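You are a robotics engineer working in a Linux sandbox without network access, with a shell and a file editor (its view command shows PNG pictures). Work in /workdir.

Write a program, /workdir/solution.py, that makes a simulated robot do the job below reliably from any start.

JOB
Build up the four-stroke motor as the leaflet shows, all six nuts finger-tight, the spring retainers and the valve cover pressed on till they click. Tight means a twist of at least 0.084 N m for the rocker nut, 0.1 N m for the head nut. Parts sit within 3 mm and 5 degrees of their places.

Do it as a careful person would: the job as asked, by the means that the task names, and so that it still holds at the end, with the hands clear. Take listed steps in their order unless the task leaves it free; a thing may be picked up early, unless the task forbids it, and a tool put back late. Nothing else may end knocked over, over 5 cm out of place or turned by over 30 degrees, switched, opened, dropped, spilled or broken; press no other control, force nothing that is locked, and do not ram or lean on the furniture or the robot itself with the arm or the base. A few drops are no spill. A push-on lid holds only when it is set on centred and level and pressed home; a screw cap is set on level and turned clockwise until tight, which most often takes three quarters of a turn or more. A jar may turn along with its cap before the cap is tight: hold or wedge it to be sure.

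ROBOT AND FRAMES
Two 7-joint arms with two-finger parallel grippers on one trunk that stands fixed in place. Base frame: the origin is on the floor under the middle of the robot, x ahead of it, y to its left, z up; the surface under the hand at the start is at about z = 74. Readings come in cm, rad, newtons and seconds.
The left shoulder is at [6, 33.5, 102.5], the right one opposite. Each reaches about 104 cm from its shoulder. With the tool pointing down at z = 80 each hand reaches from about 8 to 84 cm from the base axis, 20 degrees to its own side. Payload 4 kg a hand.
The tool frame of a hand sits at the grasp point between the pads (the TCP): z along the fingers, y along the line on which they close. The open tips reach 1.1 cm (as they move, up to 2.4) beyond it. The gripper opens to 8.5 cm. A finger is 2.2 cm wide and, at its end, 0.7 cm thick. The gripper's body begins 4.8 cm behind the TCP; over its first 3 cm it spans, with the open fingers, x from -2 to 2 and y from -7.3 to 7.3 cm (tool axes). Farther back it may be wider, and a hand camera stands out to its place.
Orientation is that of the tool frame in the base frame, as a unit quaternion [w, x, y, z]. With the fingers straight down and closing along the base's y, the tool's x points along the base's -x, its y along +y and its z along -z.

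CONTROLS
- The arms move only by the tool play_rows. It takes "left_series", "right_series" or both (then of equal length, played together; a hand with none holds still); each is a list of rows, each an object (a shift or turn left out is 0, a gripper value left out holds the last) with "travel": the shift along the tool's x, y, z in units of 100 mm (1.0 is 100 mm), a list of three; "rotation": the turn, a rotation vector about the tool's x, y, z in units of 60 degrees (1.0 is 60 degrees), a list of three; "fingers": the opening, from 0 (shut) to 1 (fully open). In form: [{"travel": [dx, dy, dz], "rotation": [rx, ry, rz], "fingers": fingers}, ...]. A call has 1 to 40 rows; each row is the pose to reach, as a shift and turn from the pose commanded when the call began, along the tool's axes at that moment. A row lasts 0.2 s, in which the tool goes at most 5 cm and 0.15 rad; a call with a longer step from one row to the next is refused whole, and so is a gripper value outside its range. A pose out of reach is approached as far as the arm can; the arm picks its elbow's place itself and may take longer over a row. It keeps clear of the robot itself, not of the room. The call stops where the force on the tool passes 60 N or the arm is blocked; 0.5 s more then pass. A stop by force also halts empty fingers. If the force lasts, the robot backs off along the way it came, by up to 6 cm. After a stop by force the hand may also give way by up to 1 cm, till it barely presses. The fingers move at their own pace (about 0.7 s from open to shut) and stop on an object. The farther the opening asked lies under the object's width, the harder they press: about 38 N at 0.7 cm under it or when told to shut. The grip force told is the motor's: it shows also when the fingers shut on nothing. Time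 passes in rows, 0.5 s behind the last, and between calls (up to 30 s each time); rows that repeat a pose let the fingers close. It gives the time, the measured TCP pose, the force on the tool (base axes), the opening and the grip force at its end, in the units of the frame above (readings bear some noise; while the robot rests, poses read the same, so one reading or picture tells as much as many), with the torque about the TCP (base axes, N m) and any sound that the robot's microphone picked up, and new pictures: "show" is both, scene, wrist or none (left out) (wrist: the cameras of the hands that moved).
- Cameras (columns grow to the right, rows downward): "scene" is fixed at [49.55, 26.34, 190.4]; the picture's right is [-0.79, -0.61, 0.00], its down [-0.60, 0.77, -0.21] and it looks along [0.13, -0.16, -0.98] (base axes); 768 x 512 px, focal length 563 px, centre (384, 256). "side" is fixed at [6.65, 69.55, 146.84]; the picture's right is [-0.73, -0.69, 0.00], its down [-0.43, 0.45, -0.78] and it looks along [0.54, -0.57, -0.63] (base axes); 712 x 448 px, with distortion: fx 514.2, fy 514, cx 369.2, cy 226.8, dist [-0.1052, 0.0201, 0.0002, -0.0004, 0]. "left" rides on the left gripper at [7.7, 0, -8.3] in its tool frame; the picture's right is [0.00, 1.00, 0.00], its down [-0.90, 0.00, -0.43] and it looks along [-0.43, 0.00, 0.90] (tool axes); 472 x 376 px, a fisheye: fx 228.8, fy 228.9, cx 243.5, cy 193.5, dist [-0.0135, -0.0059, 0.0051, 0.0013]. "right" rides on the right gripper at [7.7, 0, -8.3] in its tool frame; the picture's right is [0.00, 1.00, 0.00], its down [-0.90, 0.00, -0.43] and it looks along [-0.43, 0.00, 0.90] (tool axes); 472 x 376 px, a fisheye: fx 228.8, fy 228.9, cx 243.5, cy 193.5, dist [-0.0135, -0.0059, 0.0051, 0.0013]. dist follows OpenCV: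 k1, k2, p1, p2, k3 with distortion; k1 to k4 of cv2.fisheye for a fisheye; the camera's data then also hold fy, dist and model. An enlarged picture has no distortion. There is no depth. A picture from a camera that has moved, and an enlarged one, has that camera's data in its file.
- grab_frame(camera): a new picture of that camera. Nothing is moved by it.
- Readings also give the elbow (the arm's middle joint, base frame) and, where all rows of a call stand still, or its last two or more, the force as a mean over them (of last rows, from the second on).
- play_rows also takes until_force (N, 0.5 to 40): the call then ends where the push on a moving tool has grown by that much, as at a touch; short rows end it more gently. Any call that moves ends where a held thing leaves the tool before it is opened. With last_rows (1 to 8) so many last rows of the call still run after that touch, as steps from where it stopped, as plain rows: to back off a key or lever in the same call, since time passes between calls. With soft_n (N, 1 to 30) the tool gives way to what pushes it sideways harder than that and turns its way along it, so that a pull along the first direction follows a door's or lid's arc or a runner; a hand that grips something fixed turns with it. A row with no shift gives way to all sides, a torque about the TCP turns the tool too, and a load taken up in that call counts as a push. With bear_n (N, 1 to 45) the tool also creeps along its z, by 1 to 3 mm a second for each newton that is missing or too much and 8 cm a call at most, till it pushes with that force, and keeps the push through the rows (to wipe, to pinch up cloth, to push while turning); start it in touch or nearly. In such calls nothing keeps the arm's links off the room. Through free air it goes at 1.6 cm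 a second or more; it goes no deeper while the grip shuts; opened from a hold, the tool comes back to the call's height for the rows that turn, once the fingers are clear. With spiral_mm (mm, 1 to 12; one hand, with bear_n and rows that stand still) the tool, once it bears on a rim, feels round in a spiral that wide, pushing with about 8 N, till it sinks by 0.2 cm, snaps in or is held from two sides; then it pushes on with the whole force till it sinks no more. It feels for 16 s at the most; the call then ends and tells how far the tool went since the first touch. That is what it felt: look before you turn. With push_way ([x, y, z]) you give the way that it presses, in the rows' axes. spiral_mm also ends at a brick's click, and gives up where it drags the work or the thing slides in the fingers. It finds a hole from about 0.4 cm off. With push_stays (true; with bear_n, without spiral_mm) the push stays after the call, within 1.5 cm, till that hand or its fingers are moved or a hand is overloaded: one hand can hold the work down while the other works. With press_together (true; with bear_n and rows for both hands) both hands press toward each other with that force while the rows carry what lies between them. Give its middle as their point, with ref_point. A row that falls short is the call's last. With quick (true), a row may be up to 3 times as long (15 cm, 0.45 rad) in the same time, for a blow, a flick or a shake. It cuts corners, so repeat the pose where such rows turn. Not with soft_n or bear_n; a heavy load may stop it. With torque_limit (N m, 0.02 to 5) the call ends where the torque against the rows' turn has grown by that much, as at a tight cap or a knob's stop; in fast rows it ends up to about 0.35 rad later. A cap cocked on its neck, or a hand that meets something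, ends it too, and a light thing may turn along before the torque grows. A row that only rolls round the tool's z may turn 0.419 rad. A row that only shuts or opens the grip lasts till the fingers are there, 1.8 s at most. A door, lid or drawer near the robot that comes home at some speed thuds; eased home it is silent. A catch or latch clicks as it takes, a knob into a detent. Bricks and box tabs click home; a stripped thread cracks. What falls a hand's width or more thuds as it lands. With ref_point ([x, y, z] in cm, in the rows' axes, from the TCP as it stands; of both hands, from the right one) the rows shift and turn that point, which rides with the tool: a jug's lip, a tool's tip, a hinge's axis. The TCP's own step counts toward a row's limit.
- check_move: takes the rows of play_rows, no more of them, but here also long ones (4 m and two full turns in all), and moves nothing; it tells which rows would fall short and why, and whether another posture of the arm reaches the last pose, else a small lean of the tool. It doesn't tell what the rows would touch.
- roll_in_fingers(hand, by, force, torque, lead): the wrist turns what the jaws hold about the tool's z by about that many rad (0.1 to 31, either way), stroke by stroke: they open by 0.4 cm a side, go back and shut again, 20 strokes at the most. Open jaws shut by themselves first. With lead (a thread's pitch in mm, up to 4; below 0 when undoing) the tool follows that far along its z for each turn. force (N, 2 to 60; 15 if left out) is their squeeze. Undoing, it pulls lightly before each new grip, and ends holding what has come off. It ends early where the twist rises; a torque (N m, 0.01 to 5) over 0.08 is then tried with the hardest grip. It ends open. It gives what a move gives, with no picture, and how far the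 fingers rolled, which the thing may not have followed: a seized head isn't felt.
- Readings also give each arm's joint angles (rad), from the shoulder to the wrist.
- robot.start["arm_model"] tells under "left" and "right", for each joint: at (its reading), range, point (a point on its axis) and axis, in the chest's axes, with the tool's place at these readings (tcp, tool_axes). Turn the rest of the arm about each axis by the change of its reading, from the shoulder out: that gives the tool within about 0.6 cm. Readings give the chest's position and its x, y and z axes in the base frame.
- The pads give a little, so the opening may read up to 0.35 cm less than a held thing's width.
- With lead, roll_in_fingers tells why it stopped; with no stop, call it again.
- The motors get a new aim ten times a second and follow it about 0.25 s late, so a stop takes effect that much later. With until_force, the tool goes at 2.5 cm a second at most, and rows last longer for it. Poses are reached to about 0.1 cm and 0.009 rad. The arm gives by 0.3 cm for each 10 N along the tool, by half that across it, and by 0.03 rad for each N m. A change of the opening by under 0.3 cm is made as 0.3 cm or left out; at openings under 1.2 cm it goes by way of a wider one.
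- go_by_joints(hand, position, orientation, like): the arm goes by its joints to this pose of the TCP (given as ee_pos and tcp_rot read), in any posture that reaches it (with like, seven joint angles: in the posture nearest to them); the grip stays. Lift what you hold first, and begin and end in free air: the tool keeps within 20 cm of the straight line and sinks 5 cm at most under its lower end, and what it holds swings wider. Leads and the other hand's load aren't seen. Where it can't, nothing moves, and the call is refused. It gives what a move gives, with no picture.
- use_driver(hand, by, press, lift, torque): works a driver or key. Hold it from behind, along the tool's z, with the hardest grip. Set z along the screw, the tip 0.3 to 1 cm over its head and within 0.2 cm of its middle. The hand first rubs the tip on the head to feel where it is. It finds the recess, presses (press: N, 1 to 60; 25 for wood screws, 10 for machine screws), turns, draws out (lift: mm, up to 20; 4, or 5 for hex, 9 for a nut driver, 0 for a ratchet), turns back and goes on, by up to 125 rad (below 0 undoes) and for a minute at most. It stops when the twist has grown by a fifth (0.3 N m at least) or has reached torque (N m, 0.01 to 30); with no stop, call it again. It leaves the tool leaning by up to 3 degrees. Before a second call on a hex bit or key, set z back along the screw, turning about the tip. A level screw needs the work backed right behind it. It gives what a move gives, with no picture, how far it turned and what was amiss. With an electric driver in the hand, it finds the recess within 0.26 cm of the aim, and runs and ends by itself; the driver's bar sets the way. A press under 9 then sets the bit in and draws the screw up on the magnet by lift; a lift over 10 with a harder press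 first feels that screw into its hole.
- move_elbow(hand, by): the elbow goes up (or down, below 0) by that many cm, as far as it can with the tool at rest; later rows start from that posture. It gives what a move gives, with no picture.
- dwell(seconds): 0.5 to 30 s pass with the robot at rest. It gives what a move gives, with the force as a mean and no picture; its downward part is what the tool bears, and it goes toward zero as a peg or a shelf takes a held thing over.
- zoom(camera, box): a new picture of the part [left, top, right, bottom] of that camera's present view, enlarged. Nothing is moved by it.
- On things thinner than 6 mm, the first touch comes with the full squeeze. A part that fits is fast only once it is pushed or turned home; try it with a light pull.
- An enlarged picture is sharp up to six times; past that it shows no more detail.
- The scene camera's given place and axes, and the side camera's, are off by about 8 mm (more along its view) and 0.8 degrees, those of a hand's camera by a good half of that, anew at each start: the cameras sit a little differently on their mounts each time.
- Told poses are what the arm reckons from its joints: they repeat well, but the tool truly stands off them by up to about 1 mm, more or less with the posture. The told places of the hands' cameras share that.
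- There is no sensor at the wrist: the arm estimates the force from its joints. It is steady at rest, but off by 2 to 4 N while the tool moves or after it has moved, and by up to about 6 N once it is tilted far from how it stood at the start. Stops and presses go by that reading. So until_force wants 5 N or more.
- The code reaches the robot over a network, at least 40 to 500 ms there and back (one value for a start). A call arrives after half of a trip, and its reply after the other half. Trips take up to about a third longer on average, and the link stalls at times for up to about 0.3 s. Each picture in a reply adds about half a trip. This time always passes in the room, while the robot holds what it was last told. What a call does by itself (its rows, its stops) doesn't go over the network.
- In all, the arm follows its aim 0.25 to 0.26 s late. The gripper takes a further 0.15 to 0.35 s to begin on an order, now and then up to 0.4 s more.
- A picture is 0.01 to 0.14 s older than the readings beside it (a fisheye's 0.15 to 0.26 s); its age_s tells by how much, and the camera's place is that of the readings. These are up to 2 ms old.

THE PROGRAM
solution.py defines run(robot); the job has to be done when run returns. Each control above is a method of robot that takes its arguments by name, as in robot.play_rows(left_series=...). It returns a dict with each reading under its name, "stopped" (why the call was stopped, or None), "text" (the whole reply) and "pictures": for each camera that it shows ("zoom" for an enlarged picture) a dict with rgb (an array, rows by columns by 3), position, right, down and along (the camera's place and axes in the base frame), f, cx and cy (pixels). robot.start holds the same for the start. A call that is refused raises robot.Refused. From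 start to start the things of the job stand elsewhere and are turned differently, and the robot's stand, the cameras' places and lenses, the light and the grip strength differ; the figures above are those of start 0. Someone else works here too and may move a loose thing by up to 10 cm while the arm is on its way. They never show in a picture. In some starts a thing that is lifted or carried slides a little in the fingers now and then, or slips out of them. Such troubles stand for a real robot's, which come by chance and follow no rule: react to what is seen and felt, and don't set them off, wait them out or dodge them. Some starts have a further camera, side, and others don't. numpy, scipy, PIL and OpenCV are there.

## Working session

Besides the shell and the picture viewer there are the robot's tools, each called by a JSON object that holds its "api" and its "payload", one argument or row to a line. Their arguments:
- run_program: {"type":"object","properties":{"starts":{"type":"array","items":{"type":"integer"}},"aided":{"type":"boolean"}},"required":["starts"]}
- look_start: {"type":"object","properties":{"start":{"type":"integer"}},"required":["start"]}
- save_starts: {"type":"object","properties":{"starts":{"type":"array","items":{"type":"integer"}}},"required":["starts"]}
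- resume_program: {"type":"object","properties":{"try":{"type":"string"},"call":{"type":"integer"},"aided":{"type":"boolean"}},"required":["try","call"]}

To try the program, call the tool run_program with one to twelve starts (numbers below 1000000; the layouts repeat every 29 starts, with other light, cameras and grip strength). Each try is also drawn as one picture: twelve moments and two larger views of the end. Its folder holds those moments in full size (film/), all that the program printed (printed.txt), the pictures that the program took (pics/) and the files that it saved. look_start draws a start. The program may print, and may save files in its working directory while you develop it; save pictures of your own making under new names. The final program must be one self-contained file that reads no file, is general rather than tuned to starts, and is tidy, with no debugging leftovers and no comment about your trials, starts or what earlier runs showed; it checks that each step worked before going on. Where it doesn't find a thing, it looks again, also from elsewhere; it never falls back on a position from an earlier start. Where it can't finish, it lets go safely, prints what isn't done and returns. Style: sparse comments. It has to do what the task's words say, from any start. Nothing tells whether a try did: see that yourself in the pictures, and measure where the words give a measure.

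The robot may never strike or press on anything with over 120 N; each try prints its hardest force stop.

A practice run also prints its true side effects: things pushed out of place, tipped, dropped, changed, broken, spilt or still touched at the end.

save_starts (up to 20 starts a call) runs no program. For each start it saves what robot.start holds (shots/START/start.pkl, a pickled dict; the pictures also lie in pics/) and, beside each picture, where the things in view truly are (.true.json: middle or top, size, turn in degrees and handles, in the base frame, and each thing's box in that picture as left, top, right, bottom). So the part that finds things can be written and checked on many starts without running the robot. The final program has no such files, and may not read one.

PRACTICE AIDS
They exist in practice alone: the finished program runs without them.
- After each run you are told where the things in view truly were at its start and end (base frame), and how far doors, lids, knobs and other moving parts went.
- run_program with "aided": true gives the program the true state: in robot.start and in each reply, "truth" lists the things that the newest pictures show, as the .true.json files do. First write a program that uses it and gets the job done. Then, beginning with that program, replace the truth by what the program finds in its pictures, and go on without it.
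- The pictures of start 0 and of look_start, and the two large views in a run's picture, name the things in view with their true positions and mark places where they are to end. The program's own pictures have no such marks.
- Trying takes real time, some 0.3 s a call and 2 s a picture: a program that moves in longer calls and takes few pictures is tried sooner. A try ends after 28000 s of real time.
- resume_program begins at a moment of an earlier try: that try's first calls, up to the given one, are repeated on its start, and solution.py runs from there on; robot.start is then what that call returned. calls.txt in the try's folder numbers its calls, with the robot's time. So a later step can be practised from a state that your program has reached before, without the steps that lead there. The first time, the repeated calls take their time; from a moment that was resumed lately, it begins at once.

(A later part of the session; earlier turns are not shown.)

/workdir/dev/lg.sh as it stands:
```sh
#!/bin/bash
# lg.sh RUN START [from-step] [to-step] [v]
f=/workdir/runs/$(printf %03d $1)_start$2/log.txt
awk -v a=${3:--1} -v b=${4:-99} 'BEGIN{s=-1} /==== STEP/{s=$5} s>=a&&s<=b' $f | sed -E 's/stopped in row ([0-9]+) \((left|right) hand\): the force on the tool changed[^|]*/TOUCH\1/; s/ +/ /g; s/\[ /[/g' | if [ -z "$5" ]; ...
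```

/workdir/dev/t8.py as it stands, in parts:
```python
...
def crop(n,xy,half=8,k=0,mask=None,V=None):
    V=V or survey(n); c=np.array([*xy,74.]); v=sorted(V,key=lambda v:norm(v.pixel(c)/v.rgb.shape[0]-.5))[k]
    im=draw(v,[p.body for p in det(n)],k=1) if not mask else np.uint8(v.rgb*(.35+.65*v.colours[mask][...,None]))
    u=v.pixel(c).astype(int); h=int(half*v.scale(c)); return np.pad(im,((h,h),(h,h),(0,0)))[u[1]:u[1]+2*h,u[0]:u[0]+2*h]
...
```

```bash
cd /workdir && cat src/17_kinds.py; cat src/30_arm.py
```

```text
# ---------------------------------------------------------------- the parts

UPRIGHT = Pose()
ON_ITS_SIDE = ALONG_X


@dataclass(eq=False)
class Grip:
    """Where the pads take a part. They close along the y of its axes and stay above the floor.

    Slant is the most that the hand may lean at the seat. Skew and sway are how far the pads may
    be turned or tipped against the part when it is only moved aside. Angles in degrees.
    """
    centre: tuple
    axes: np.ndarray
    width: float
    floor: float
    slant: float = -1
    pinch: float = 0.8
    gap: float = 1.0
    skew: float = 0
    sway: float = 0
    turning: bool = False

    @property
    def asked(self):
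        return max(0, self.width - self.pinch)

    @property
    def least(self):
        """The opening under which the pads hold nothing."""
        return max(self.asked + 0.1, self.width - 0.35)


@dataclass(eq=False)
class Kind:
    name: str
    count: int
    colour: str
    size: float
    shape: Shape
    period: float = 2 * np.pi
    grips: tuple = ()
    laid_out: Pose = UPRIGHT
    fallen: tuple = ()

    def resting(self, attitude):
        """The pose over the table's origin in which it rests in that attitude."""
        corners = attitude(self.shape.corners)
        middle = attitude(self.shape.centre)
        return attitude.moved(vec(-middle[0], -middle[1], attitude.p[2] - corners[:, 2].min()))

    def ground(self, pose):
        """The height of what it rests on in that pose, not counting a stand of its own."""
        return max(TABLE, pose(self.shape.corners)[:, 2].min() - self.laid_out.p[2])

    def guesses(self, spot, attitude, grain):
        period = self.period if abs(attitude.R[2, 2]) > 0.9 else 2 * np.pi
        yaws = np.linspace(0, period, max(1, int(period * self.shape.radius / grain / 2.2)), endpoint=False)
        return [flat(*spot, yaw) @ self.resting(attitude) for yaw in yaws]


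@dataclass(eq=False)
class Part:
    kind: Kind
    pose: Pose
    quality: float = 0.0
    mounted: bool = False
    shifted: bool = False

    @property
    def body(self):
        return self.kind.shape, self.pose

    @property
    def centre(self):
        return self.pose(self.kind.shape.centre)

    @property
    def top(self):
        return self.pose(self.kind.shape.corners)[:, 2].max()

    @property
    def ground(self):
        return self.kind.ground(self.pose)


ALONG, ACROSS, ENDWAYS = np.eye(3), about_z(np.pi / 2), turn(np.pi / 2 * EX)
BLOCK = Kind("block", 1, "grey", 8.5, block_shape())
HOLDER = Kind("rod holder", 1, "pale", 3.0, Shape(0.2).prism(oblong(-3.9, 3.9, -1.8, 1.8), 0, 3.6), np.pi)
GASKET_STAND = Kind("gasket stand", 1, "pale", 5.0, Shape(0.2).prism(oblong(-4.5, 4.5, -4.5, 4.5), -1.6, -0.4))
PEG_STAND = Kind("peg stand", 1, "pale", 2.2, Shape(0.2).prism(oblong(-2.2, 2.2, -2.2, 2.2), 0, 1.2).peg(0, 0, 0.6, 1.2, 3.0), np.pi / 2)
BALL = Kind("ball", 1, "foreign", 9.5, ball_shape(BALL_RADIUS), 0)
LEAFLET = Kind("leaflet", 2, "foreign", 21.0, leaflet_shape())
GASKET = Kind("gasket", 1, "green", 6.0, gasket_shape(), laid_out=UPRIGHT.raised(1.6), fallen=(UPRIGHT,), grips=(
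    Grip((0, 3.14, 0.25), ALONG, 3.9, -0.3, 9, pinch=0.4, gap=0.9),
    *(Grip((x, -1.3, 0.25), ACROSS, 3.82, -0.3, 9, pinch=0.4, gap=0.9) for x in (-4.38, 4.38))))
HEAD = Kind("head", 1, "grey", 6.5, head_shape(), grips=(
    Grip((0, 0.3, 3.8), ALONG, 2.8, 3.2, 4, gap=1.4),
    Grip((0, 0.3, 4.0), ACROSS, 5.4, 3.6, 12)))
HEAD_NUT = Kind("head nut", 4, "grey", 0.85, head_nut_shape(), np.pi / 3, fallen=(ON_ITS_SIDE, UPSIDE_DOWN), grips=(
    Grip((0, 0, 1.2), ACROSS, 1.3, 0.7, 6, pinch=0.3, gap=1.1, skew=30, sway=24),
    Grip((0, 0, 1.0), ALONG, 1.5, 0.15, pinch=0.5, skew=30, sway=12, turning=True)))
PLATE = Kind("guide plate", 1, "brass", 2.7, plate_shape(), grips=(
    Grip((0, 0.75, 1.15), ALONG, 0.3, 0.5, 20, gap=1.3, skew=30, sway=12),))
ROD = Kind("push rod", 2, "grey", 1.4, rod_shape(), 0, fallen=(ON_ITS_SIDE,), grips=(
    Grip((0, 0, 10.55), ALONG, 0.6, 9.6, 45, gap=1.6),
    Grip((0, 0, 10.0), ALONG, 0.6, 8.8, 55, gap=1.4, turning=True)))
SPRING = Kind("spring", 2, "blue", 1.1, Shape(0.1).peg(0, 0, 1.0, 0, 2.4).hole(0, 0, 0.72, 0, 2.4), 0, fallen=(ON_ITS_SIDE,), grips=(
    Grip((0, 0, 1.85), ALONG, 2.0, 1.3, 16, pinch=0.3, sway=24),
    Grip((0, 0, 1.5), ALONG, 2.0, 0.15, pinch=0.3, skew=20, sway=12, turning=True)))
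RETAINER = Kind("retainer", 2, "brass", 1.05, retainer_shape(), 0, fallen=(UPSIDE_DOWN,), grips=(
    Grip((0, 0, 0.4), ALONG, 2.1, 0.2, 9),
    Grip((0, 0, 0.55), ALONG, 2.1, 0.1),
    Grip((0, 0, 0.4), ALONG, 2.1, 0.1, turning=True)))
ROCKER = Kind("rocker", 2, "grey", 1.9, rocker_shape(), np.pi, fallen=(ON_ITS_SIDE, UPSIDE_DOWN), grips=(
    Grip((0, 0, 0.75), ACROSS, 1.7, 0.2, 20, skew=20, sway=18),
    *(Grip((0, 0, 0.45), ALONG, 6.4, 0.1, turning=turning) for turning in (False, True))))
ROCKER_NUT = Kind("rocker nut", 2, "brass", 0.9, rocker_nut_shape(), np.pi / 3, laid_out=ON_ITS_SIDE, fallen=(UPRIGHT, UPSIDE_DOWN), grips=(
    Grip((0, 0, 1.55), ACROSS, 1.3, 1.12, 6, pinch=0.3, gap=1.1, skew=30, sway=18),
    Grip((0, 0, 1.43), ALONG, 1.5, 0.15, pinch=0.5, skew=30, sway=12, turning=True),
    Grip((0, 0, 0.95), ENDWAYS, 1.89, 0.15, pinch=0.5, skew=30, sway=18, turning=True)))
COVER = Kind("cover", 1, "red", 4.8, cover_shape(), np.pi, grips=(
    Grip((0, 0, 6.9), ACROSS, 2.4, 6.35, 25, gap=1.4),))
LARGE, SMALL = (BLOCK, HEAD, GASKET, COVER, PLATE, HOLDER, PEG_STAND), (ROCKER, SPRING, RETAINER, ROCKER_NUT, HEAD_NUT)


# ---------------------------------------------------------------- one arm

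UPPER, FORE, HAND = 42.1, 31.4, 31.0
SPAN = 73.2
ELBOW_UP = [-0.55, 0.35, -0.5, 1.6, 0.15, 1.3, 1.5]
Posture = namedtuple("Posture", "span bend roll lean")


def camera_pose(picture):
    axes = np.array([picture["right"], picture["down"], picture["along"]], float).T
    return Pose(picture["position"], turn(rotvec(axes)))


def between(a, b, stride=4.5, swing=0.14):
    """Poses that lead from a to b, a row apart."""
    spin = rotvec(a.R.T @ b.R)
    n = int(max(1, np.ceil(norm(b.p - a.p) / stride), np.ceil(norm(spin) / swing)))
    return [Pose(a.p + (b.p - a.p) * i / n, a.R @ turn(spin * i / n)) for i in range(1, n + 1)]


def lean(pose):
    """The turn that takes a tool from straight down to this pose's slant."""
    return rotvec(tipping(-UP, pose.R[:, 2]))


def mount_error(views):
    """How the camera sits off its given place, from pictures of the pads at several openings."""
    tool, camera = views[0].tool, views[0].pose
    sights = [(view, pads_shape(round(view.width, 2)), ()) for view in views]
    guesses = [tool.moved(depth * camera.R[:, 2]) for depth in np.linspace(-1.5, 1.5, 7)]
    fits = []
    for _, pads in search(views[1], sights[1][1], guesses, 1.4, 0.04) + search(views[2], sights[2][1], guesses, 1.4, 0.04):
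        for reach in (0.35, 0.2):
            pads = fit(sights, pads, vec(0.4, 0.4, 0.5, 0.008, 0.008, 0.008), reach=reach, pivot=tool.inv()(camera.p), prior=tool)
        fits.append((np.mean([agreement(view, shape, pads)[0] for view, shape, _ in sights]), pads))
    quality, pads = max(fits, key=lambda item: item[0])
    return quality, camera.inv() @ tool @ pads.inv() @ camera


class Arm:
    def __init__(self, robot, side):
        self.robot, self.side = robot, side
        self.sign = 1 if side == "left" else -1
        self.load, self.dropped, self.clicks = None, None, 0
        first, second = robot.start["arm_model"][side]["point"][:2]
        self.shoulder = vec(*first[:2], second[2]) + robot.start["chest position"]
        self.note(robot.start)
        self.lens = robot.start["pictures"][side]
        self.mount = self.pose.inv() @ camera_pose(self.lens)
        self.mount_error = Pose()
        self.home = Pose((40, 46 * self.sign, 106), downward(np.pi))

    def note(self, reply, aim=None):
        def reading(name):
            return np.array(reply[f"{self.side}_{name}"], float)

        self.pose = Pose(reading("ee_pos"), Rotation.from_quat(np.roll(reading("tcp_rot"), -1)).as_matrix())
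        self.joints, self.width = reading("joint angles"), float(reading("grip_width"))
        self.text, self.stopped = reply["text"], reply["stopped"]
        self.aim = aim if aim and "is now the measured" not in self.text and self.is_at(aim, 1.5) else self.pose
        self.clicks += bool(re.search("heard:.*(snap|click)", self.text))
        slipped = "left the tool" in (self.stopped or "")
        self.stopped = None if slipped else self.stopped
        if self.load and (slipped or self.width < self.load.grip.least):
            self.dropped, self.load = replace(self.load.part, pose=self.load.pose), None
            raise Trouble(f"the {self.dropped.kind.name} slipped out")

    def is_at(self, pose, within=0.3):
        return norm(pose.p - self.pose.p) < within and norm(rotvec(pose.R.T @ self.pose.R)) < 0.04

    @property
    def is_tangled(self):
        return bool(np.abs(self.joints[:6:2]).max() > 2.2 or self.joints[1] < 0)

    def posture(self, pose):
        """With the elbow up: the shoulder's distance from the wrist, the wrist's bend and roll, and the upper arm's lean."""
        x, y, z = np.moveaxis(pose.R, -1, 0)
        out = pose.p - HAND * z - self.shoulder
        span = np.linalg.norm(out, axis=-1, keepdims=True)
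        along = np.minimum((UPPER ** 2 - FORE ** 2 + span ** 2) / (2 * span), UPPER - 0.1)
        elbow = out * along / span + unit(UP - out * out[..., 2:] / span ** 2) * np.sqrt(UPPER ** 2 - along ** 2)
        forearm = unit(out - elbow)
        hinge = np.cross(forearm, z)
        bend = np.arccos(dot(forearm, z)) * np.sign(dot(hinge, np.cross(UP, out)))
        return Posture(span[..., 0], bend, np.arctan2(-dot(hinge, x), -dot(hinge, y)), dot(elbow, unit(out * (1, 1, 0))) / UPPER)

    def reaches(self, pose):
        posture = self.posture(pose)
        return (34 < posture.span) & (posture.span <= SPAN) & (0.3 < posture.bend) & (posture.bend < 1.93) & (posture.lean > 0.08)

    def within_reach(self, pose, pivot=None):
        """The pose, leant to or from the shoulder about the pivot as far as the arm's joints ask for."""
        if self.reaches(pose):
            return pose
        pivot = pose.p if pivot is None else pivot
        turns = turn(np.outer(np.outer(np.arange(0, 1, 0.005), (1, -1)), unit(np.cross(pose.p - self.shoulder, UP))))
        leant = Pose(pivot + turns @ (pose.p - pivot), turns @ pose.R)
        return leant.pick(np.argmax(self.reaches(leant)))

    def route(self, *corners, fineness=1):
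        """Poses from corner to corner; the hand turns the way round that the wrist allows."""
        def yaw(pose):
            plain = heading(-(turn(lean(pose)).T @ pose.R)[:, 0])
            rough = np.pi + heading(pose.p - self.shoulder) - self.posture(pose).roll
            return rough + wrap(plain - rough)

        path = []
        for a, b in zip(corners, corners[1:]):
            (lean_a, lean_b), (yaw_a, yaw_b) = map(lean, (a, b)), map(yaw, (a, b))
            n = fineness * int(np.ceil(max(0.1, norm(b.p - a.p) / 4.0, np.hypot(norm(lean_b - lean_a), yaw_b - yaw_a) / 0.13)))
            path += [Pose(a.p + t * (b.p - a.p), turn(lean_a + t * (lean_b - lean_a)) @ downward(yaw_a + t * (yaw_b - yaw_a)))
                     for t in np.arange(1, n + 1) / n]
        return path

    def play(self, path, width=None, **options):
        grip = {} if width is None else {"fingers": float(np.clip(width / 8.5, 0, 1))}
        rows = [{"travel": (step.p / 10).tolist(), "rotation": (rotvec(step.R) * 3 / np.pi).tolist(), **grip}
                for step in (self.aim.inv() @ pose for pose in path)]
        reply = self.robot.play_rows(**{f"{self.side}_series": rows}, **options)
        self.note(reply, None if reply["stopped"] or "bear_n" in options else path[-1])

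    def settle(self):
        for _ in range(5):
            before = self.pose
            self.note(self.robot.dwell(seconds=0.5), self.aim)
            if norm(self.pose.p - before.p) < 0.06:
                break
        if not self.is_at(self.aim, 0.12):
            self.aim = Pose(self.pose.p, self.aim.R)

    def follow(self, path, width=None):
        """Plays a path of any length, and takes it up again where the arm lags behind."""
        goal, stalls = path[-1], 0
        while stalls < 3:
            self.play((path + [goal])[:40], width)
            if self.stopped:
                break
            if self.aim is goal:
                return
            gaps = [norm(pose.p - self.aim.p) + 10 * norm(rotvec(pose.R.T @ self.aim.R)) for pose in path[:40]]
            reached = int(np.argmin(gaps))
            stalls += reached < 38
            path = between(self.aim, path[reached])[:-1] + path[reached:]
        raise Trouble(f"the {self.side} arm did not get through")

    def move(self, pose, width=None, stride=4.5):
        self.follow(between(self.aim, pose, stride), width)

    def fingers(self, width):
        self.play([self.aim], width)

    def feel(self, pose, stride, force=6):
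        """Goes toward the pose, and tells whether it met something on the way."""
        way = unit(pose.p - self.aim.p)
        for attempt in range(8):
            start, aim, path = self.pose, self.aim, between(self.aim, pose, stride)
            self.play(path[:40], until_force=force)
            if "on the row's line" in self.text:
                self.aim = Pose(aim.p + way * ((self.pose.p - aim.p) @ way), pose.R)
            if self.stopped and attempt and (self.pose.p - start.p) @ way < 0.1:
                return True
            if not self.stopped and len(path) <= 40:
                break
        return bool((pose.p - self.pose.p) @ way > 0.13)

    def roll_left(self):
        """How much farther the wrist can turn clockwise."""
        return 2.6 - self.posture(self.aim).roll

    def twist(self, path, torque):
        """Turns along the path till the torque has grown by that much; gives the angle that it made."""
        yaws = np.unwrap([pose.yaw for pose in [self.aim] + path])
        self.play(path, torque_limit=torque)
        return yaws[0] - yaws[1 + np.argmin([norm(rotvec(pose.R.T @ self.pose.R)) for pose in path])]

    def unwind(self):
        """Turns the wrist off its end stop."""
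        roll = self.sign * self.joints[6]
        if abs(roll) > 2.9:
            self.move(self.aim @ flat(0, 0, 0, -0.5 * np.sign(roll)))

    def unfold(self, pose):
        """Goes by the joints into the elbow-up posture, if it can."""
        quaternion = np.roll(Rotation.from_matrix(pose.R).as_quat(), 1).tolist()
        with suppress(self.robot.Refused):
            self.note(self.robot.go_by_joints(hand=self.side, position=pose.p.tolist(), orientation=quaternion, like=ELBOW_UP), pose)

    def pixel(self, points):
        """Where points show in the hand camera's wide picture."""
        local = (self.pose @ self.mount @ self.mount_error).inv()(points)
        side = np.linalg.norm(local[:, :2], axis=1) + 1e-9
        angle = np.arctan2(side, local[:, 2])
        bent = angle * np.polyval([*self.lens["dist"][::-1], 1], angle ** 2)
        return local[:, :2] * (bent / side)[:, None] * (self.lens["f"], self.lens["fy"]) + (self.lens["cx"], self.lens["cy"])

    def zoom(self, points):
        """An enlarged picture that takes in these points."""
        pixels, size = self.pixel(np.array(points, float)), vec(*self.lens["rgb"].shape[1::-1])
        low = np.clip(np.floor(pixels.min(axis=0)), 0, size - 24)
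        high = np.clip(np.ceil(pixels.max(axis=0)), low + 24, size)
        picture = self.robot.zoom(camera=self.side, box=[int(v) for v in (*low, *high)])["pictures"]["zoom"]
        return View(picture["rgb"], camera_pose(picture) @ self.mount_error, picture["f"],
                    (picture["cx"] - 0.5, picture["cy"] - 0.5), self.pose, self.width)

    def look(self, centre, radius):
        axes = (self.pose @ self.mount).R.T[:2]
        return self.zoom(centre + radius * np.vstack([axes, -axes]))

    def overview(self, x, y, half):
        """A sharp picture of a square of the table."""
        centre, cross = vec(x, y, TABLE), (half / 2 + 1) * np.array([EX, -EX, EY, -EY])
        return merge([self.zoom(centre + half / 2 * vec(dx, dy, 0) + cross) for dx, dy in ((-1, -1), (-1, 1), (1, 1), (1, -1))], centre, half)

    def calibrate(self):
        self.mount_error, views = Pose(), []
        self.settle()
        for width in (8.5, 5.0, 2.0):
            self.fingers(width)
            y = width / 2 + 1.2
            views.append(self.zoom(self.pose([(1.1, y, -2.8), (1.1, -y, -2.8), (-1.1, 0, -2.6), (1.1, 0, 3.2)])))
        quality, self.mount_error = mount_error(views)
        return quality > 0.7
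```

```bash
cd /workdir && sed -i 's/\[lr\] /[lrd]/' dev/lg.sh && W=190 bash dev/lg.sh 34 86 17 17 v | grep -v dwell | head -30; echo ======; W=190 bash dev/lg.sh 34 84 17 17 | head -32
```

```text
[959 2262s] ==== STEP 17 cover (0, 0) real 3828
[960 2268s] . r 19 [39.88 -45.93 106.07] e [-0.12 0.07 0.07] F [0.8 -0.1 -0.5] M0.09 w 2.13 0.1 q [-0.1 0.1 0.3 1.7 -0. 1.3 0.4] 
[962 2274s] . l 17 g8.5 [67.39 1.72 102.21] e [-0.25 -0.18 0.14] F [-0.5 1.6 0.6] M0.17 w 8.51 0.0 q [0.5 1. -0.3 0.3 0.3 1.7 -0.5] 
[964 2275s] sight head q 0.75 d(base) [-0.18 -0.01 -0. ] d(tool) [-0.17 0.01 -0.02] r(tool) [0. 0. -0.3] at [67.06 1.89 83.4 ] TRUE cylinder head [-0.06 0.01 -0.05] y-90.0 t0 [83.4, 90.9]
[964 2275s] TAKE cover [72.12 36.42 77.65] q0.83 left final cost 1.7 risk 0.0 grip 0 slant 6 6 forced 0 roll -1.5 -0.5
[965 2281s] . l 19 g3.8 [72.36 36.78 85.23] e [0.22 -0.04 -0.14] F [-1.8 1.8 0.9] M0.18 w 3.81 0.2 q [-0. 1. -0.1 0.8 0.2 1.3 -1.6] 
[967 2282s] locate cover q 0.78 d(base) [0.13 0.1 -0. ] d(tool) [0.11 0.12 0.01] r(tool) [0. -0. -0.1] at [72.25 36.52 74. ] TRUE head nut [-1.45 -29.33 9.45] y-24.0 t0 [86.3, 87.9]
[968 2284s] . l 4 [72.26 36.9 84.55] e [-0.01 -0.02 -0.06] F [-1.7 1.6 0.4] M0.28 w 3.81 0.0 q [-0. 1. -0.1 0.8 0.2 1.3 -1.6] 
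[969 2286s] . l 6 {'until_force': 8} [72.29 36.9 82.84] e [0.02 -0.02 -0.02] F [-2.1 2.2 0.4] M0.20 w 3.81 0.0 q [-0. 1. -0.1 0.9 0.2 1.2 -1.6] 
[970 2288s] . l 1 g1.6 [72.29 36.9 82.86] e [0.02 -0.02 -0. ] F [-2.1 2.2 0.6] M0.21 w 2.41 33.0 q [-0. 1. -0.1 0.9 0.2 1.2 -1.6] 
[971 2290s] . l 4 [72.26 36.93 84.37] e [-0.01 0.01 0.01] F [-2. 1.6 -0.1] M0.05 w 2.41 33.7 q [-0. 1. -0.1 0.9 0.2 1.3 -1.6] 
[972 2294s] . l 19 [67.24 1.94 102.15] e [-0.2 0.05 0.09] F [-2.1 1.3 -1. ] M0.26 w 2.41 33.1 q [0.4 1. -0.3 0.4 0.3 1.7 -0.5] 
[974 2296s] gauge cover q 0.77 d(base) [-0.07 0.04 -0.1 ] d(tool) [-0.08 -0.04 0.09] r(tool) [0.4 -0.1 0. ] at [66.84 1.99 93.19] TRUE rocker nut [0.17 -1.98 -5.84] y161.0 t0 [90.0, 91.9]
[975 2298s] . l 5 [67.58 1.87 101.5 ] e [0.07 -0.04 -0.01] F [-1.1 1.6 -0.6] M0.26 w 2.41 32.7 q [0.4 1. -0.3 0.4 0.3 1.7 -0.5] 
[976 2300s] . l 5 [67.47 1.9 101.22] e [0.04 -0.06 0.01] F [0.7 2. -0.7] M0.25 w 2.41 33.9 q [0.4 1. -0.3 0.4 0.3 1.7 -0.5] 
[977 2302s] . l 8 {'until_force': 6} [67.44 1.9 100.37] e [0.01 -0.06 0.01] F [-1.1 1.9 -1. ] M0.28 w 2.41 33.2 q [0.4 1. -0.3 0.4 0.3 1.6 -0.5] 
[978 2306s] . l 14 {'until_force': 6} [67.46 1.94 96.19] e [0.03 -0.02 -0.06] F [-2.2 1.2 -0.5] M0.10 w 2.41 33.1 q [0.4 1. -0.3 0.6 0.3 1.5 -0.6] 
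[979 2307s] . l 6 {'until_force': 6} [67.44 1.9 95.72] e [0.01 -0.06 0.16] F [-1.2 0.5 1.4] M0.32 w 2.41 33.0 q [0.4 1. -0.3 0.6 0.3 1.5 -0.6] 
[980 2307s] bottom cover q 0.79 d(base) [0.01 0.02 -0.04] d(tool) [0. -0.02 0.04] r(tool) [0.2 -0.1 -0. ] at [66.97 1.88 86.73] TRUE rocker arm [0.01 -1.88 -0.08] y-90.0 t0 [89.7, 91.0]
[980 2307s] seat err [-0.09 -0.01 0.03]
[981 2310s] . l 1 g3.0 [67.42 1.9 95.51] e [-0.01 -0.06 -0.05] F [-2. -0.2 -0.1] M0.29 w 3.05 0.1 q [0.4 1. -0.3 0.6 0.3 1.5 -0.6] 
[982 2312s] . l 6 [67.44 1.93 98.01] e [0.01 -0.04 -0.05] F [-2.6 0.5 1. ] M0.18 w 3.05 0.0 q [0.4 1. -0.3 0.5 0.3 1.6 -0.5] 
[984 2314s] . l 1 g3.2 [67.44 1.94 98.01] e [0.01 -0.03 -0.05] F [-2.7 0.4 0.9] M0.19 w 3.05 0.1 q [0.4 1. -0.3 0.5 0.3 1.6 -0.5] 
[985 2316s] . l 6 [67.45 1.89 95.55] e [-0.01 -0.02 -0.06] F [-1.3 -0.6 0.2] M0.35 w 3.05 0.1 q [0.4 1. -0.3 0.6 0.3 1.5 -0.6] 
[986 2319s] . l 12 {'bear_n': 25} [67.44 1.95 95.4 ] e [-0.02 0.04 -0.21] F [-6.7 3.8 25.1] M0.15 w 3.28 7.0 q [0.4 1. -0.3 0.6 0.3 1.4 -0.6] 
[987 2323s] . l 12 {'bear_n': 32} [67.73 1.61 95.25] e [0.29 -0.34 -0.15] F [-2.8 1.2 30.8] M0.40 w 3.39 11.1 q [0.4 1. -0.3 0.7 0.3 1.4 -0.6] 
[988 2326s] . l 12 {'bear_n': 39} [67.74 1.58 95.25] e [0.01 -0.03 0. ] F [-4.7 1.8 38.1] M0.22 w 3.33 14.9 q [0.4 1. -0.3 0.7 0.3 1.4 -0.6] 
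[989 2328s] . l 4 [67.53 1.9 95.43] e [-0.21 0.32 -2.82] F [-2. 0.3 1.5] M0.17 w 3.19 0.1 q [0.4 1. -0.3 0.6 0.3 1.5 -0.6] stopped in row 4 (left hand): the held thing left the tool; RESYNC
[990 2330s] . l 4 [67.73 1.58 98.13] e [-0.01 0. -0.12] F [-2.6 1.5 -0.2] M0.31 w 3.19 0.1 q [0.4 1. -0.3 0.6 0.3 1.5 -0.6] 
[992 2333s] PRESSED False
======
[895 2022s] ==== STEP 17 cover (0, 0) real 3376
[898 2028s] sight head q 0.85 d(base) [-0.04 0. -0. ] d(tool) [-0.04 -0. -0. ] r(tool) [-0. -0. 0.1] at [66.85 16.93 83.4 ] TRUE cylinder head [0.05 0.07 -0.05] y-90.0 t0 [83.4, 90.9]
[898 2028s] TAKE cover [68.84 51.94 77.65] q0.87 left final cost 0.8 risk 0.0 grip 0 slant 2 2 forced 0 roll -1.0 -0.3
[901 2034s] locate cover q 0.77 d(base) [-0.01 0.01 -0. ] d(tool) [0.01 -0.01 0. ] r(tool) [0. -0. -0.1] at [68.83 51.95 74. ] TRUE head nut [1.96 -29.75 9.45] y43.0 t0 [86.3, 87.9]
[906 2043s] TROUBLE Trouble('the cover slipped out') ['mount', 'put_on', 'insert', 'travel', 'follow', 'play', 'note']
[906 2043s] RECOVER
[936 2072s] STOCK MISSING ['cover']
[936 2072s] SURVEY 
[1046 2173s] STOCK cover(79,41,74,1)0.31 MISSING []
[1051 2188s] sight head q 0.88 d(base) [0.1 0.02 -0. ] d(tool) [0.1 -0.02 0.01] r(tool) [0. 0. -0.1] at [66.95 16.95 83.4 ] TRUE cylinder head [-0.05 0.05 -0.05] y-90.0 t0 [83.4, 90.9]
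[1051 2188s] TAKE cover [79.28 41.02 77.65] q0.31 left final cost 1.5 risk 0.0 grip 0 slant 4 4 forced 0 roll -0.3 -0.3
[1054 2196s] TROUBLE Trouble('the left arm did not get through') ['mount', 'put_on', 'fetch', 'take', 'travel', 'follow']
[1054 2196s] RECOVER
[1060 2204s] SURVEY 
[1170 2305s] STOCK cover(80,41,74,1)0.33 MISSING []
[1175 2321s] sight head q 0.88 d(base) [-0.1 0.01 -0. ] d(tool) [-0.1 -0.01 -0.01] r(tool) [0. -0. -0.] at [66.85 16.96 83.4 ] TRUE cylinder head [0.05 0.04 -0.05] y-90.0 t0 [83.4, 90.9]
[1175 2321s] TAKE cover [80.2 41.13 77.65] q0.33 left final cost 1.7 risk 0.0 grip 0 slant 6 6 forced 0 roll -0.3 -0.3
[1178 2326s] locate cover q -1 d(base) [0. 0. 0.] d(tool) [0. 0. 0.] r(tool) [0. 0. 0.] at [80.2 41.13 74. ] TRUE head nut [-9.4 -18.93 9.45] y43.0 t0 [86.3, 87.9]
[1178 2326s] LOSE_TRACK 
[1202 2349s] STOCK MISSING ['cover']
[1202 2349s] NOT TAKEN
[1202 2349s] SURVEY 
[1312 2451s] STOCK MISSING ['cover']
[1312 2451s] TROUBLE Trouble('the cover is nowhere to be seen') ['mount', 'put_on', 'fetch']
[1312 2451s] RECOVER
[1317 2463s] SURVEY 
[1429 2565s] STOCK cover(80,40,74,1)0.35 MISSING []
[1434 2580s] sight head q 0.85 d(base) [-0.01 -0.05 -0. ] d(tool) [-0.01 0.05 -0. ] r(tool) [-0. -0. 0.] at [66.84 16.91 83.4 ] TRUE cylinder head [0.06 0.09 -0.05] y-90.0 t0 [83.4, 90.9]
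[1434 2580s] TAKE cover [79.78 40.08 77.65] q0.35 left final cost 3.4 risk 0.0 grip 0 slant 16 16 forced 0 roll 1.4 -0.3
[1437 2587s] locate cover q -1 d(base) [0. 0. 0.] d(tool) [0. 0. 0.] r(tool) [0. 0. 0.] at [79.78 40.08 74. ] TRUE head nut [-8.98 -17.88 9.45] y43.0 t0 [86.3, 87.9]
[1437 2587s] LOSE_TRACK 
[1461 2610s] STOCK MISSING ['cover']
```

```bash
cd /workdir && for s in 86 60 61 73 64 59 62; do echo "== $s"; W=220 bash dev/lg.sh 34 $s 17 17 v | grep "bear_n\|snap\|heard\|bottom\|check\|PRESSED" | head -7; done; W=190 bash dev/lg.sh 34 86 17 17 | sed -n 8,30p
```

```text
== 86
[980 2307s] bottom cover q 0.79 d(base) [0.01 0.02 -0.04] d(tool) [0. -0.02 0.04] r(tool) [0.2 -0.1 -0. ] at [66.97 1.88 86.73] TRUE rocker arm [0.01 -1.88 -0.08] y-90.0 t0 [89.7, 91.0]
[986 2319s] . l 12 {'bear_n': 25} [67.44 1.95 95.4 ] e [-0.02 0.04 -0.21] F [-6.7 3.8 25.1] M0.15 w 3.28 7.0 q [0.4 1. -0.3 0.6 0.3 1.4 -0.6] 
[987 2323s] . l 12 {'bear_n': 32} [67.73 1.61 95.25] e [0.29 -0.34 -0.15] F [-2.8 1.2 30.8] M0.40 w 3.39 11.1 q [0.4 1. -0.3 0.7 0.3 1.4 -0.6] 
[988 2326s] . l 12 {'bear_n': 39} [67.74 1.58 95.25] e [0.01 -0.03 0. ] F [-4.7 1.8 38.1] M0.22 w 3.33 14.9 q [0.4 1. -0.3 0.7 0.3 1.4 -0.6] 
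[992 2333s] PRESSED False
[1112 2459s] check cover q 0.28 d(base) [-0.01 -0.13 0.85] d(tool) [0.08 0.13 -0.85] r(tool) [0.4 0.1 -0.4] at [67.05 1.76 87.25] TRUE rocker nut [-0.04 -1.74 0.1 ] y161.0 t0 [90.0, 91.9]
== 60
[890 2057s] bottom cover q 0.82 d(base) [-0.06 0.01 -0.05] d(tool) [-0.06 -0.01 0.04] r(tool) [0.1 -0.2 0. ] at [67.14 2.09 86.73] TRUE rocker arm [-0.05 1.82 -0.08] y-89.0 t0 [89.7, 91.0]
[896 2068s] . l 12 {'bear_n': 25} [67.59 2.04 94.9 ] e [0.02 -0.03 -0.72] F [-5.8 1.1 24.7] M0.17 w 3.16 3.6 q [0.5 0.9 -0.1 0.7 0.1 1.4 -0.5] heard: snap
[899 2072s] PRESSED True
[900 2072s] check cover q 0.79 d(base) [-0.15 -0.02 -0.1 ] d(tool) [-0.17 0.02 0.08] r(tool) [-0. 0.4 0.6] at [67.07 2.05 86.3 ] TRUE guide plate [1.26 0.06 -1.35] y-91.0 t0 [87.8, 89.5]
== 61
[983 2353s] . l 1 {'bear_n': 8, 'spiral_mm': 3} [67.48 11.9 95.27] e [-0.05 0.19 -0.11] F [-1.8 0.4 0.3] M0.17 w 2.4 36.5 q [0.6 0.9 0.6 0.9 -0.5 1.4 -0.1] the left tool went since the first touch: [-0.03, 0.19, -0.49] |
[985 2354s] bottom cover q 0.75 d(base) [0.06 0.07 0.01] d(tool) [0.06 -0.07 -0. ] r(tool) [0.5 0.5 -0. ] at [67.27 11.85 86.54] TRUE rocker arm [-0.25 -1.86 0.11] y90.0 t0 [89.7, 91.0]
[992 2366s] PRESSED True
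[993 2366s] check cover q 0.8 d(base) [-0.01 0.08 0.1 ] d(tool) [-0.01 -0.08 -0.11] r(tool) [-0.1 0.2 -0.2] at [67.27 11.84 86.5 ] TRUE rocker arm [-0.25 -1.85 0.15] y90.0 t0 [89.7, 91.0]
== 73
[1131 2326s] bottom cover q 0.77 d(base) [-0.01 -0.04 0. ] d(tool) [-0.01 0.04 -0. ] r(tool) [-0.1 -0. 0.2] at [61.91 17.1 86.61] TRUE rocker arm [0.1 1.8 0.04] y92.0 t0 [89.7, 91.0]
[1137 2337s] . l 12 {'bear_n': 25} [62.33 17.02 95.05] e [0.02 -0.05 -0.55] F [-2. 3.1 24.3] M0.11 w 3.2 3.9 q [0.1 0.7 -0.4 1.2 0.3 1.2 -0.5] heard: snap
[1140 2341s] PRESSED True
[1141 2341s] check cover q 0.83 d(base) [0.02 0.03 0.08] d(tool) [0.03 -0.03 -0.08] r(tool) [-0. -0.1 0.1] at [61.88 17.11 86.48] TRUE rocker arm [0.21 1.79 0.17] y92.0 t0 [89.7, 91.0]
== 64
[1302 2469s] bottom cover q 0.8 d(base) [0.02 -0.04 0.01] d(tool) [0.02 0.04 -0.01] r(tool) [-0.2 -0. -0.1] at [61.91 1.89 86.77] TRUE rocker arm [-0.02 1.9 -0.12] y89.0 t0 [89.7, 91.0]
[1308 2481s] . l 12 {'bear_n': 25} [62.55 1.95 94.96] e [0.1 0.06 -0.62] F [-2.2 2.4 24.2] M0.20 w 3.0 4.3 q [0.7 0.9 0.5 0.8 -0.3 1.4 -0.3] 
[1309 2484s] . l 12 {'bear_n': 32} [62.55 1.95 94.93] e [0. 0. -0.03] F [-3.7 3.7 32. ] M0.17 w 3.04 6.3 q [0.7 0.9 0.5 0.8 -0.3 1.4 -0.3] heard: snap
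[1310 2485s] . l 4 [62.43 1.87 95.38] e [-0.12 -0.08 -2.55] F [0.5 0. -0.1] M0.00 w 3.23 0.5 q [0.7 0.9 0.5 0.8 -0.3 1.5 -0.3] heard: pop | stopped in row 4 (left hand): the held thing left the tool; RESYNC
[1312 2488s] PRESSED True
[1313 2488s] check cover q 0.8 d(base) [-0.04 -0.01 0.01] d(tool) [-0.03 0.01 -0.01] r(tool) [-0. -0. 0.] at [61.9 1.89 86.41] TRUE rocker arm [0. -1.79 -0.36] y-91.0 t175 [88.8, 90.6]
== 59
[12110 13902s] bottom cover q 0.8 d(base) [-0.01 0.07 0.03] d(tool) [-0. -0.07 -0.03] r(tool) [0.2 -0.1 0. ] at [66.75 -3.05 86.8 ] TRUE rocker arm [0.22 -1.94 -0.15] y-90.0 t0 [89.7, 91.0]
[12116 13913s] . l 12 {'bear_n': 25} [67. -2.94 94.98] e [-0.04 0.08 -0.66] F [-2. 3.9 25.4] M-0.08 w 3.0 4.6 q [0.5 0.9 -0.3 0.7 0.3 1.3 -0.7] heard: snap
[12119 13917s] PRESSED True
[12120 13917s] check cover q 0.84 d(base) [0.01 0.05 -0.09] d(tool) [-0. -0.05 0.09] r(tool) [0.2 -0.1 -0.9] at [66.91 -2.99 86.31] TRUE guide plate [1.29 0.09 -1.36] y-89.0 t0 [87.8, 89.5]
== 62
[12609 15034s] . l 1 {'bear_n': 8, 'spiral_mm': 3} [61.78 16.88 95.28] e [0.13 -0.1 -0. ] F [-0.5 4.8 5.9] M0.45 w 2.39 35.1 q [-0.1 0.9 -0.8 1.1 0.6 1.4 -0.6] the left tool went since the first touch: [0.19, -0.14, -0.3
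[12611 15035s] bottom cover q 0.8 d(base) [-0.01 0.02 0.05] d(tool) [-0.01 -0.02 -0.05] r(tool) [-0.1 0.1 -0. ] at [61.88 17. 86.44] TRUE rocker arm [-0.03 -1.86 0.31] y-89.0 t0 [89.7, 91.0]
[12617 15048s] . l 12 {'bear_n': 25} [62.01 16.92 94.86] e [0.03 -0.05 -0.45] F [-4.1 3.6 25.2] M0.19 w 2.99 4.9 q [-0.1 0.9 -0.8 1.1 0.6 1.4 -0.6] heard: snap
[12620 15052s] PRESSED True
[12621 15052s] check cover q 0.84 d(base) [0.11 0.02 0.36] d(tool) [0.12 -0.02 -0.36] r(tool) [-0. -0.3 0. ] at [62.01 17.02 86.69] TRUE rocker arm [-0.03 1.88 0.05] y-90.0 t0 [89.7, 91.0]
[992 2333s] PRESSED False
[992 2333s] TROUBLE Trouble('the cover does not click') ['mount', 'put_on', 'fasten']
[992 2333s] RECOVER
[997 2340s] SURVEY 
[1107 2443s] STOCK MISSING []
[1107 2443s] REVISIT 
[1112 2459s] check cover q 0.28 d(base) [-0.01 -0.13 0.85] d(tool) [0.08 0.13 -0.85] r(tool) [0.4 0.1 -0.4] at [67.05 1.76 87.25] TRUE rocker nut [-0.04 -1.74 0.1 ] y161.0 t0 [90.0, 91.9]
[1112 2459s] LOSE_TRACK 
[1138 2486s] STOCK MISSING ['cover']
[1138 2486s] SURVEY 
[1250 2594s] STOCK MISSING ['cover']
[1250 2594s] TROUBLE Trouble('the cover is nowhere to be seen') ['mount', 'revisit', 'put_on', 'fetch']
[1250 2594s] RECOVER
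[1255 2606s] SURVEY 
[1367 2711s] STOCK MISSING ['cover']
[1367 2711s] SURVEY 
[1479 2821s] STOCK MISSING ['cover']
[1479 2821s] TROUBLE Trouble('the cover is nowhere to be seen') ['mount', 'put_on', 'fetch']
[1479 2821s] RECOVER
[1484 2834s] SURVEY 
[1596 2939s] STOCK MISSING ['cover']
[1596 2939s] SURVEY 
[1708 3049s] STOCK MISSING ['cover']
```

```bash
cd /workdir && cat dev/mv.py; ls runs/034_start84/film runs/034_start84/pics | head -20; python - <<'E'
from PIL import Image
ims=[Image.open(f'runs/034_start{s}/film.png').crop((0,600,640,1000)) for s in (86,84,79,64)]
W=Image.new('RGB',(1280,800))
for i,im in enumerate(ims): W.paste(im,((i%2)*640,(i//2)*400))
W.save('v/a.png')
E
```

```text
"""mv.py RUN START 'tags or call numbers' [cols] [size] [raw]"""
from ov import *
from PIL import Image
KN={k.name:k for k in LARGE+SMALL+(ROD,BALL,LEAFLET,GASKET_STAND)}
def rd(run,s): return f'/workdir/runs/{run:03d}_start{s}'
def metas(run,s):
    M=pickle.load(open(rd(run,s)+'/meta.pkl','rb')); Z=sorted(glob.glob(rd(run,s)+'/pics/*_zoom.png'),key=lambda f:int(f.split('/')[-1].split('_')[0]))
    calls=[int(l.split()[0]) for l in open(rd(run,s)+'/calls.txt') if l.rstrip().endswith('zoom')][-len(Z):]; F=dict(zip(calls,Z))
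    for m in M: m['file']=F.get(m['n'])
    return M
def mview(m): return View(np.array(Image.open(m['file']).convert('RGB')),Pose(*m['cam']),m['f'],m['c'],Pose(*m['tool']),m['w'])
def mscreens(m,v): return [(KN[a].shape,Pose(p,R)) for a,p,R in m['others'] if norm(p-m['after'][0])<25]+[v.hand]
def overlay(m,pose=None,raw=False,k=1):
    v=mview(m); return draw(v,[] if raw else [(KN[m['kind']].shape,pose or Pose(*m['after']),mscreens(m,v))],k=k)
def pick(run,s,what):
    M=metas(run,s); return [m for w in what.split(',') for m in M if str(m['n'])==w or w==m['tag'] or w==m['tag']+':'+m['kind'] or w==m['kind']]
if __name__=='__main__':
    a=sys.argv; M=[dict(m,s=s) for s in a[2].split(',') for m in pick(int(a[1]),s,a[3])]
    mont([overlay(m,raw=len(a)>6) for m in M],'v/a.png',int(a[4]) if len(a)>4 else 3,[f"{m['s']}:{m['n']} {m['tag']} {m['kind']} {m['q']}" for m in M],int(a[5]) if len(a)>5 else 520)
def surveys(run,s,k=0):
    f=sorted(glob.glob(rd(run,s)+'/survey*.pkl'),key=lambda f:int(f.split('survey')[-1][:-4]))[k]
    return [unpack(dict(d,rgb=cv2.imdecode(d['rgb'],1))) for d in pickle.load(open(f,'rb'))]
def crops(V,xy,half=9,n=4,mask=None,items=()):
    c=np.array([*xy,76.]); o=[]
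    for v in sorted(V,key=lambda v:np.abs(v.pixel(c)/v.rgb.shape[0]-.5).max())[:n]:
        im=draw(v,items,k=1,gamma=1) if not mask else np.uint8(v.rgb*(.35+.65*v.mask(mask)[...,None]))
        u=v.pixel(c).astype(int); h=int(half*v.scale(c)); o.append(np.pad(im,((2*h,2*h),(2*h,2*h),(0,0)))[u[1]+h:u[1]+3*h,u[0]+h:u[0]+3*h])
    return o
runs/034_start84/film:
00_0s.png
01_101s.png
02_309s.png
03_617s.png
04_1077s.png
05_1644s.png
06_2492s.png
07_3226s.png
08_3973s.png
09_4637s.png
10_5699s.png
11_6828s.png

runs/034_start84/pics:
000_left.json
000_left.png
000_right.json
000_right.png
000_scene.json
```

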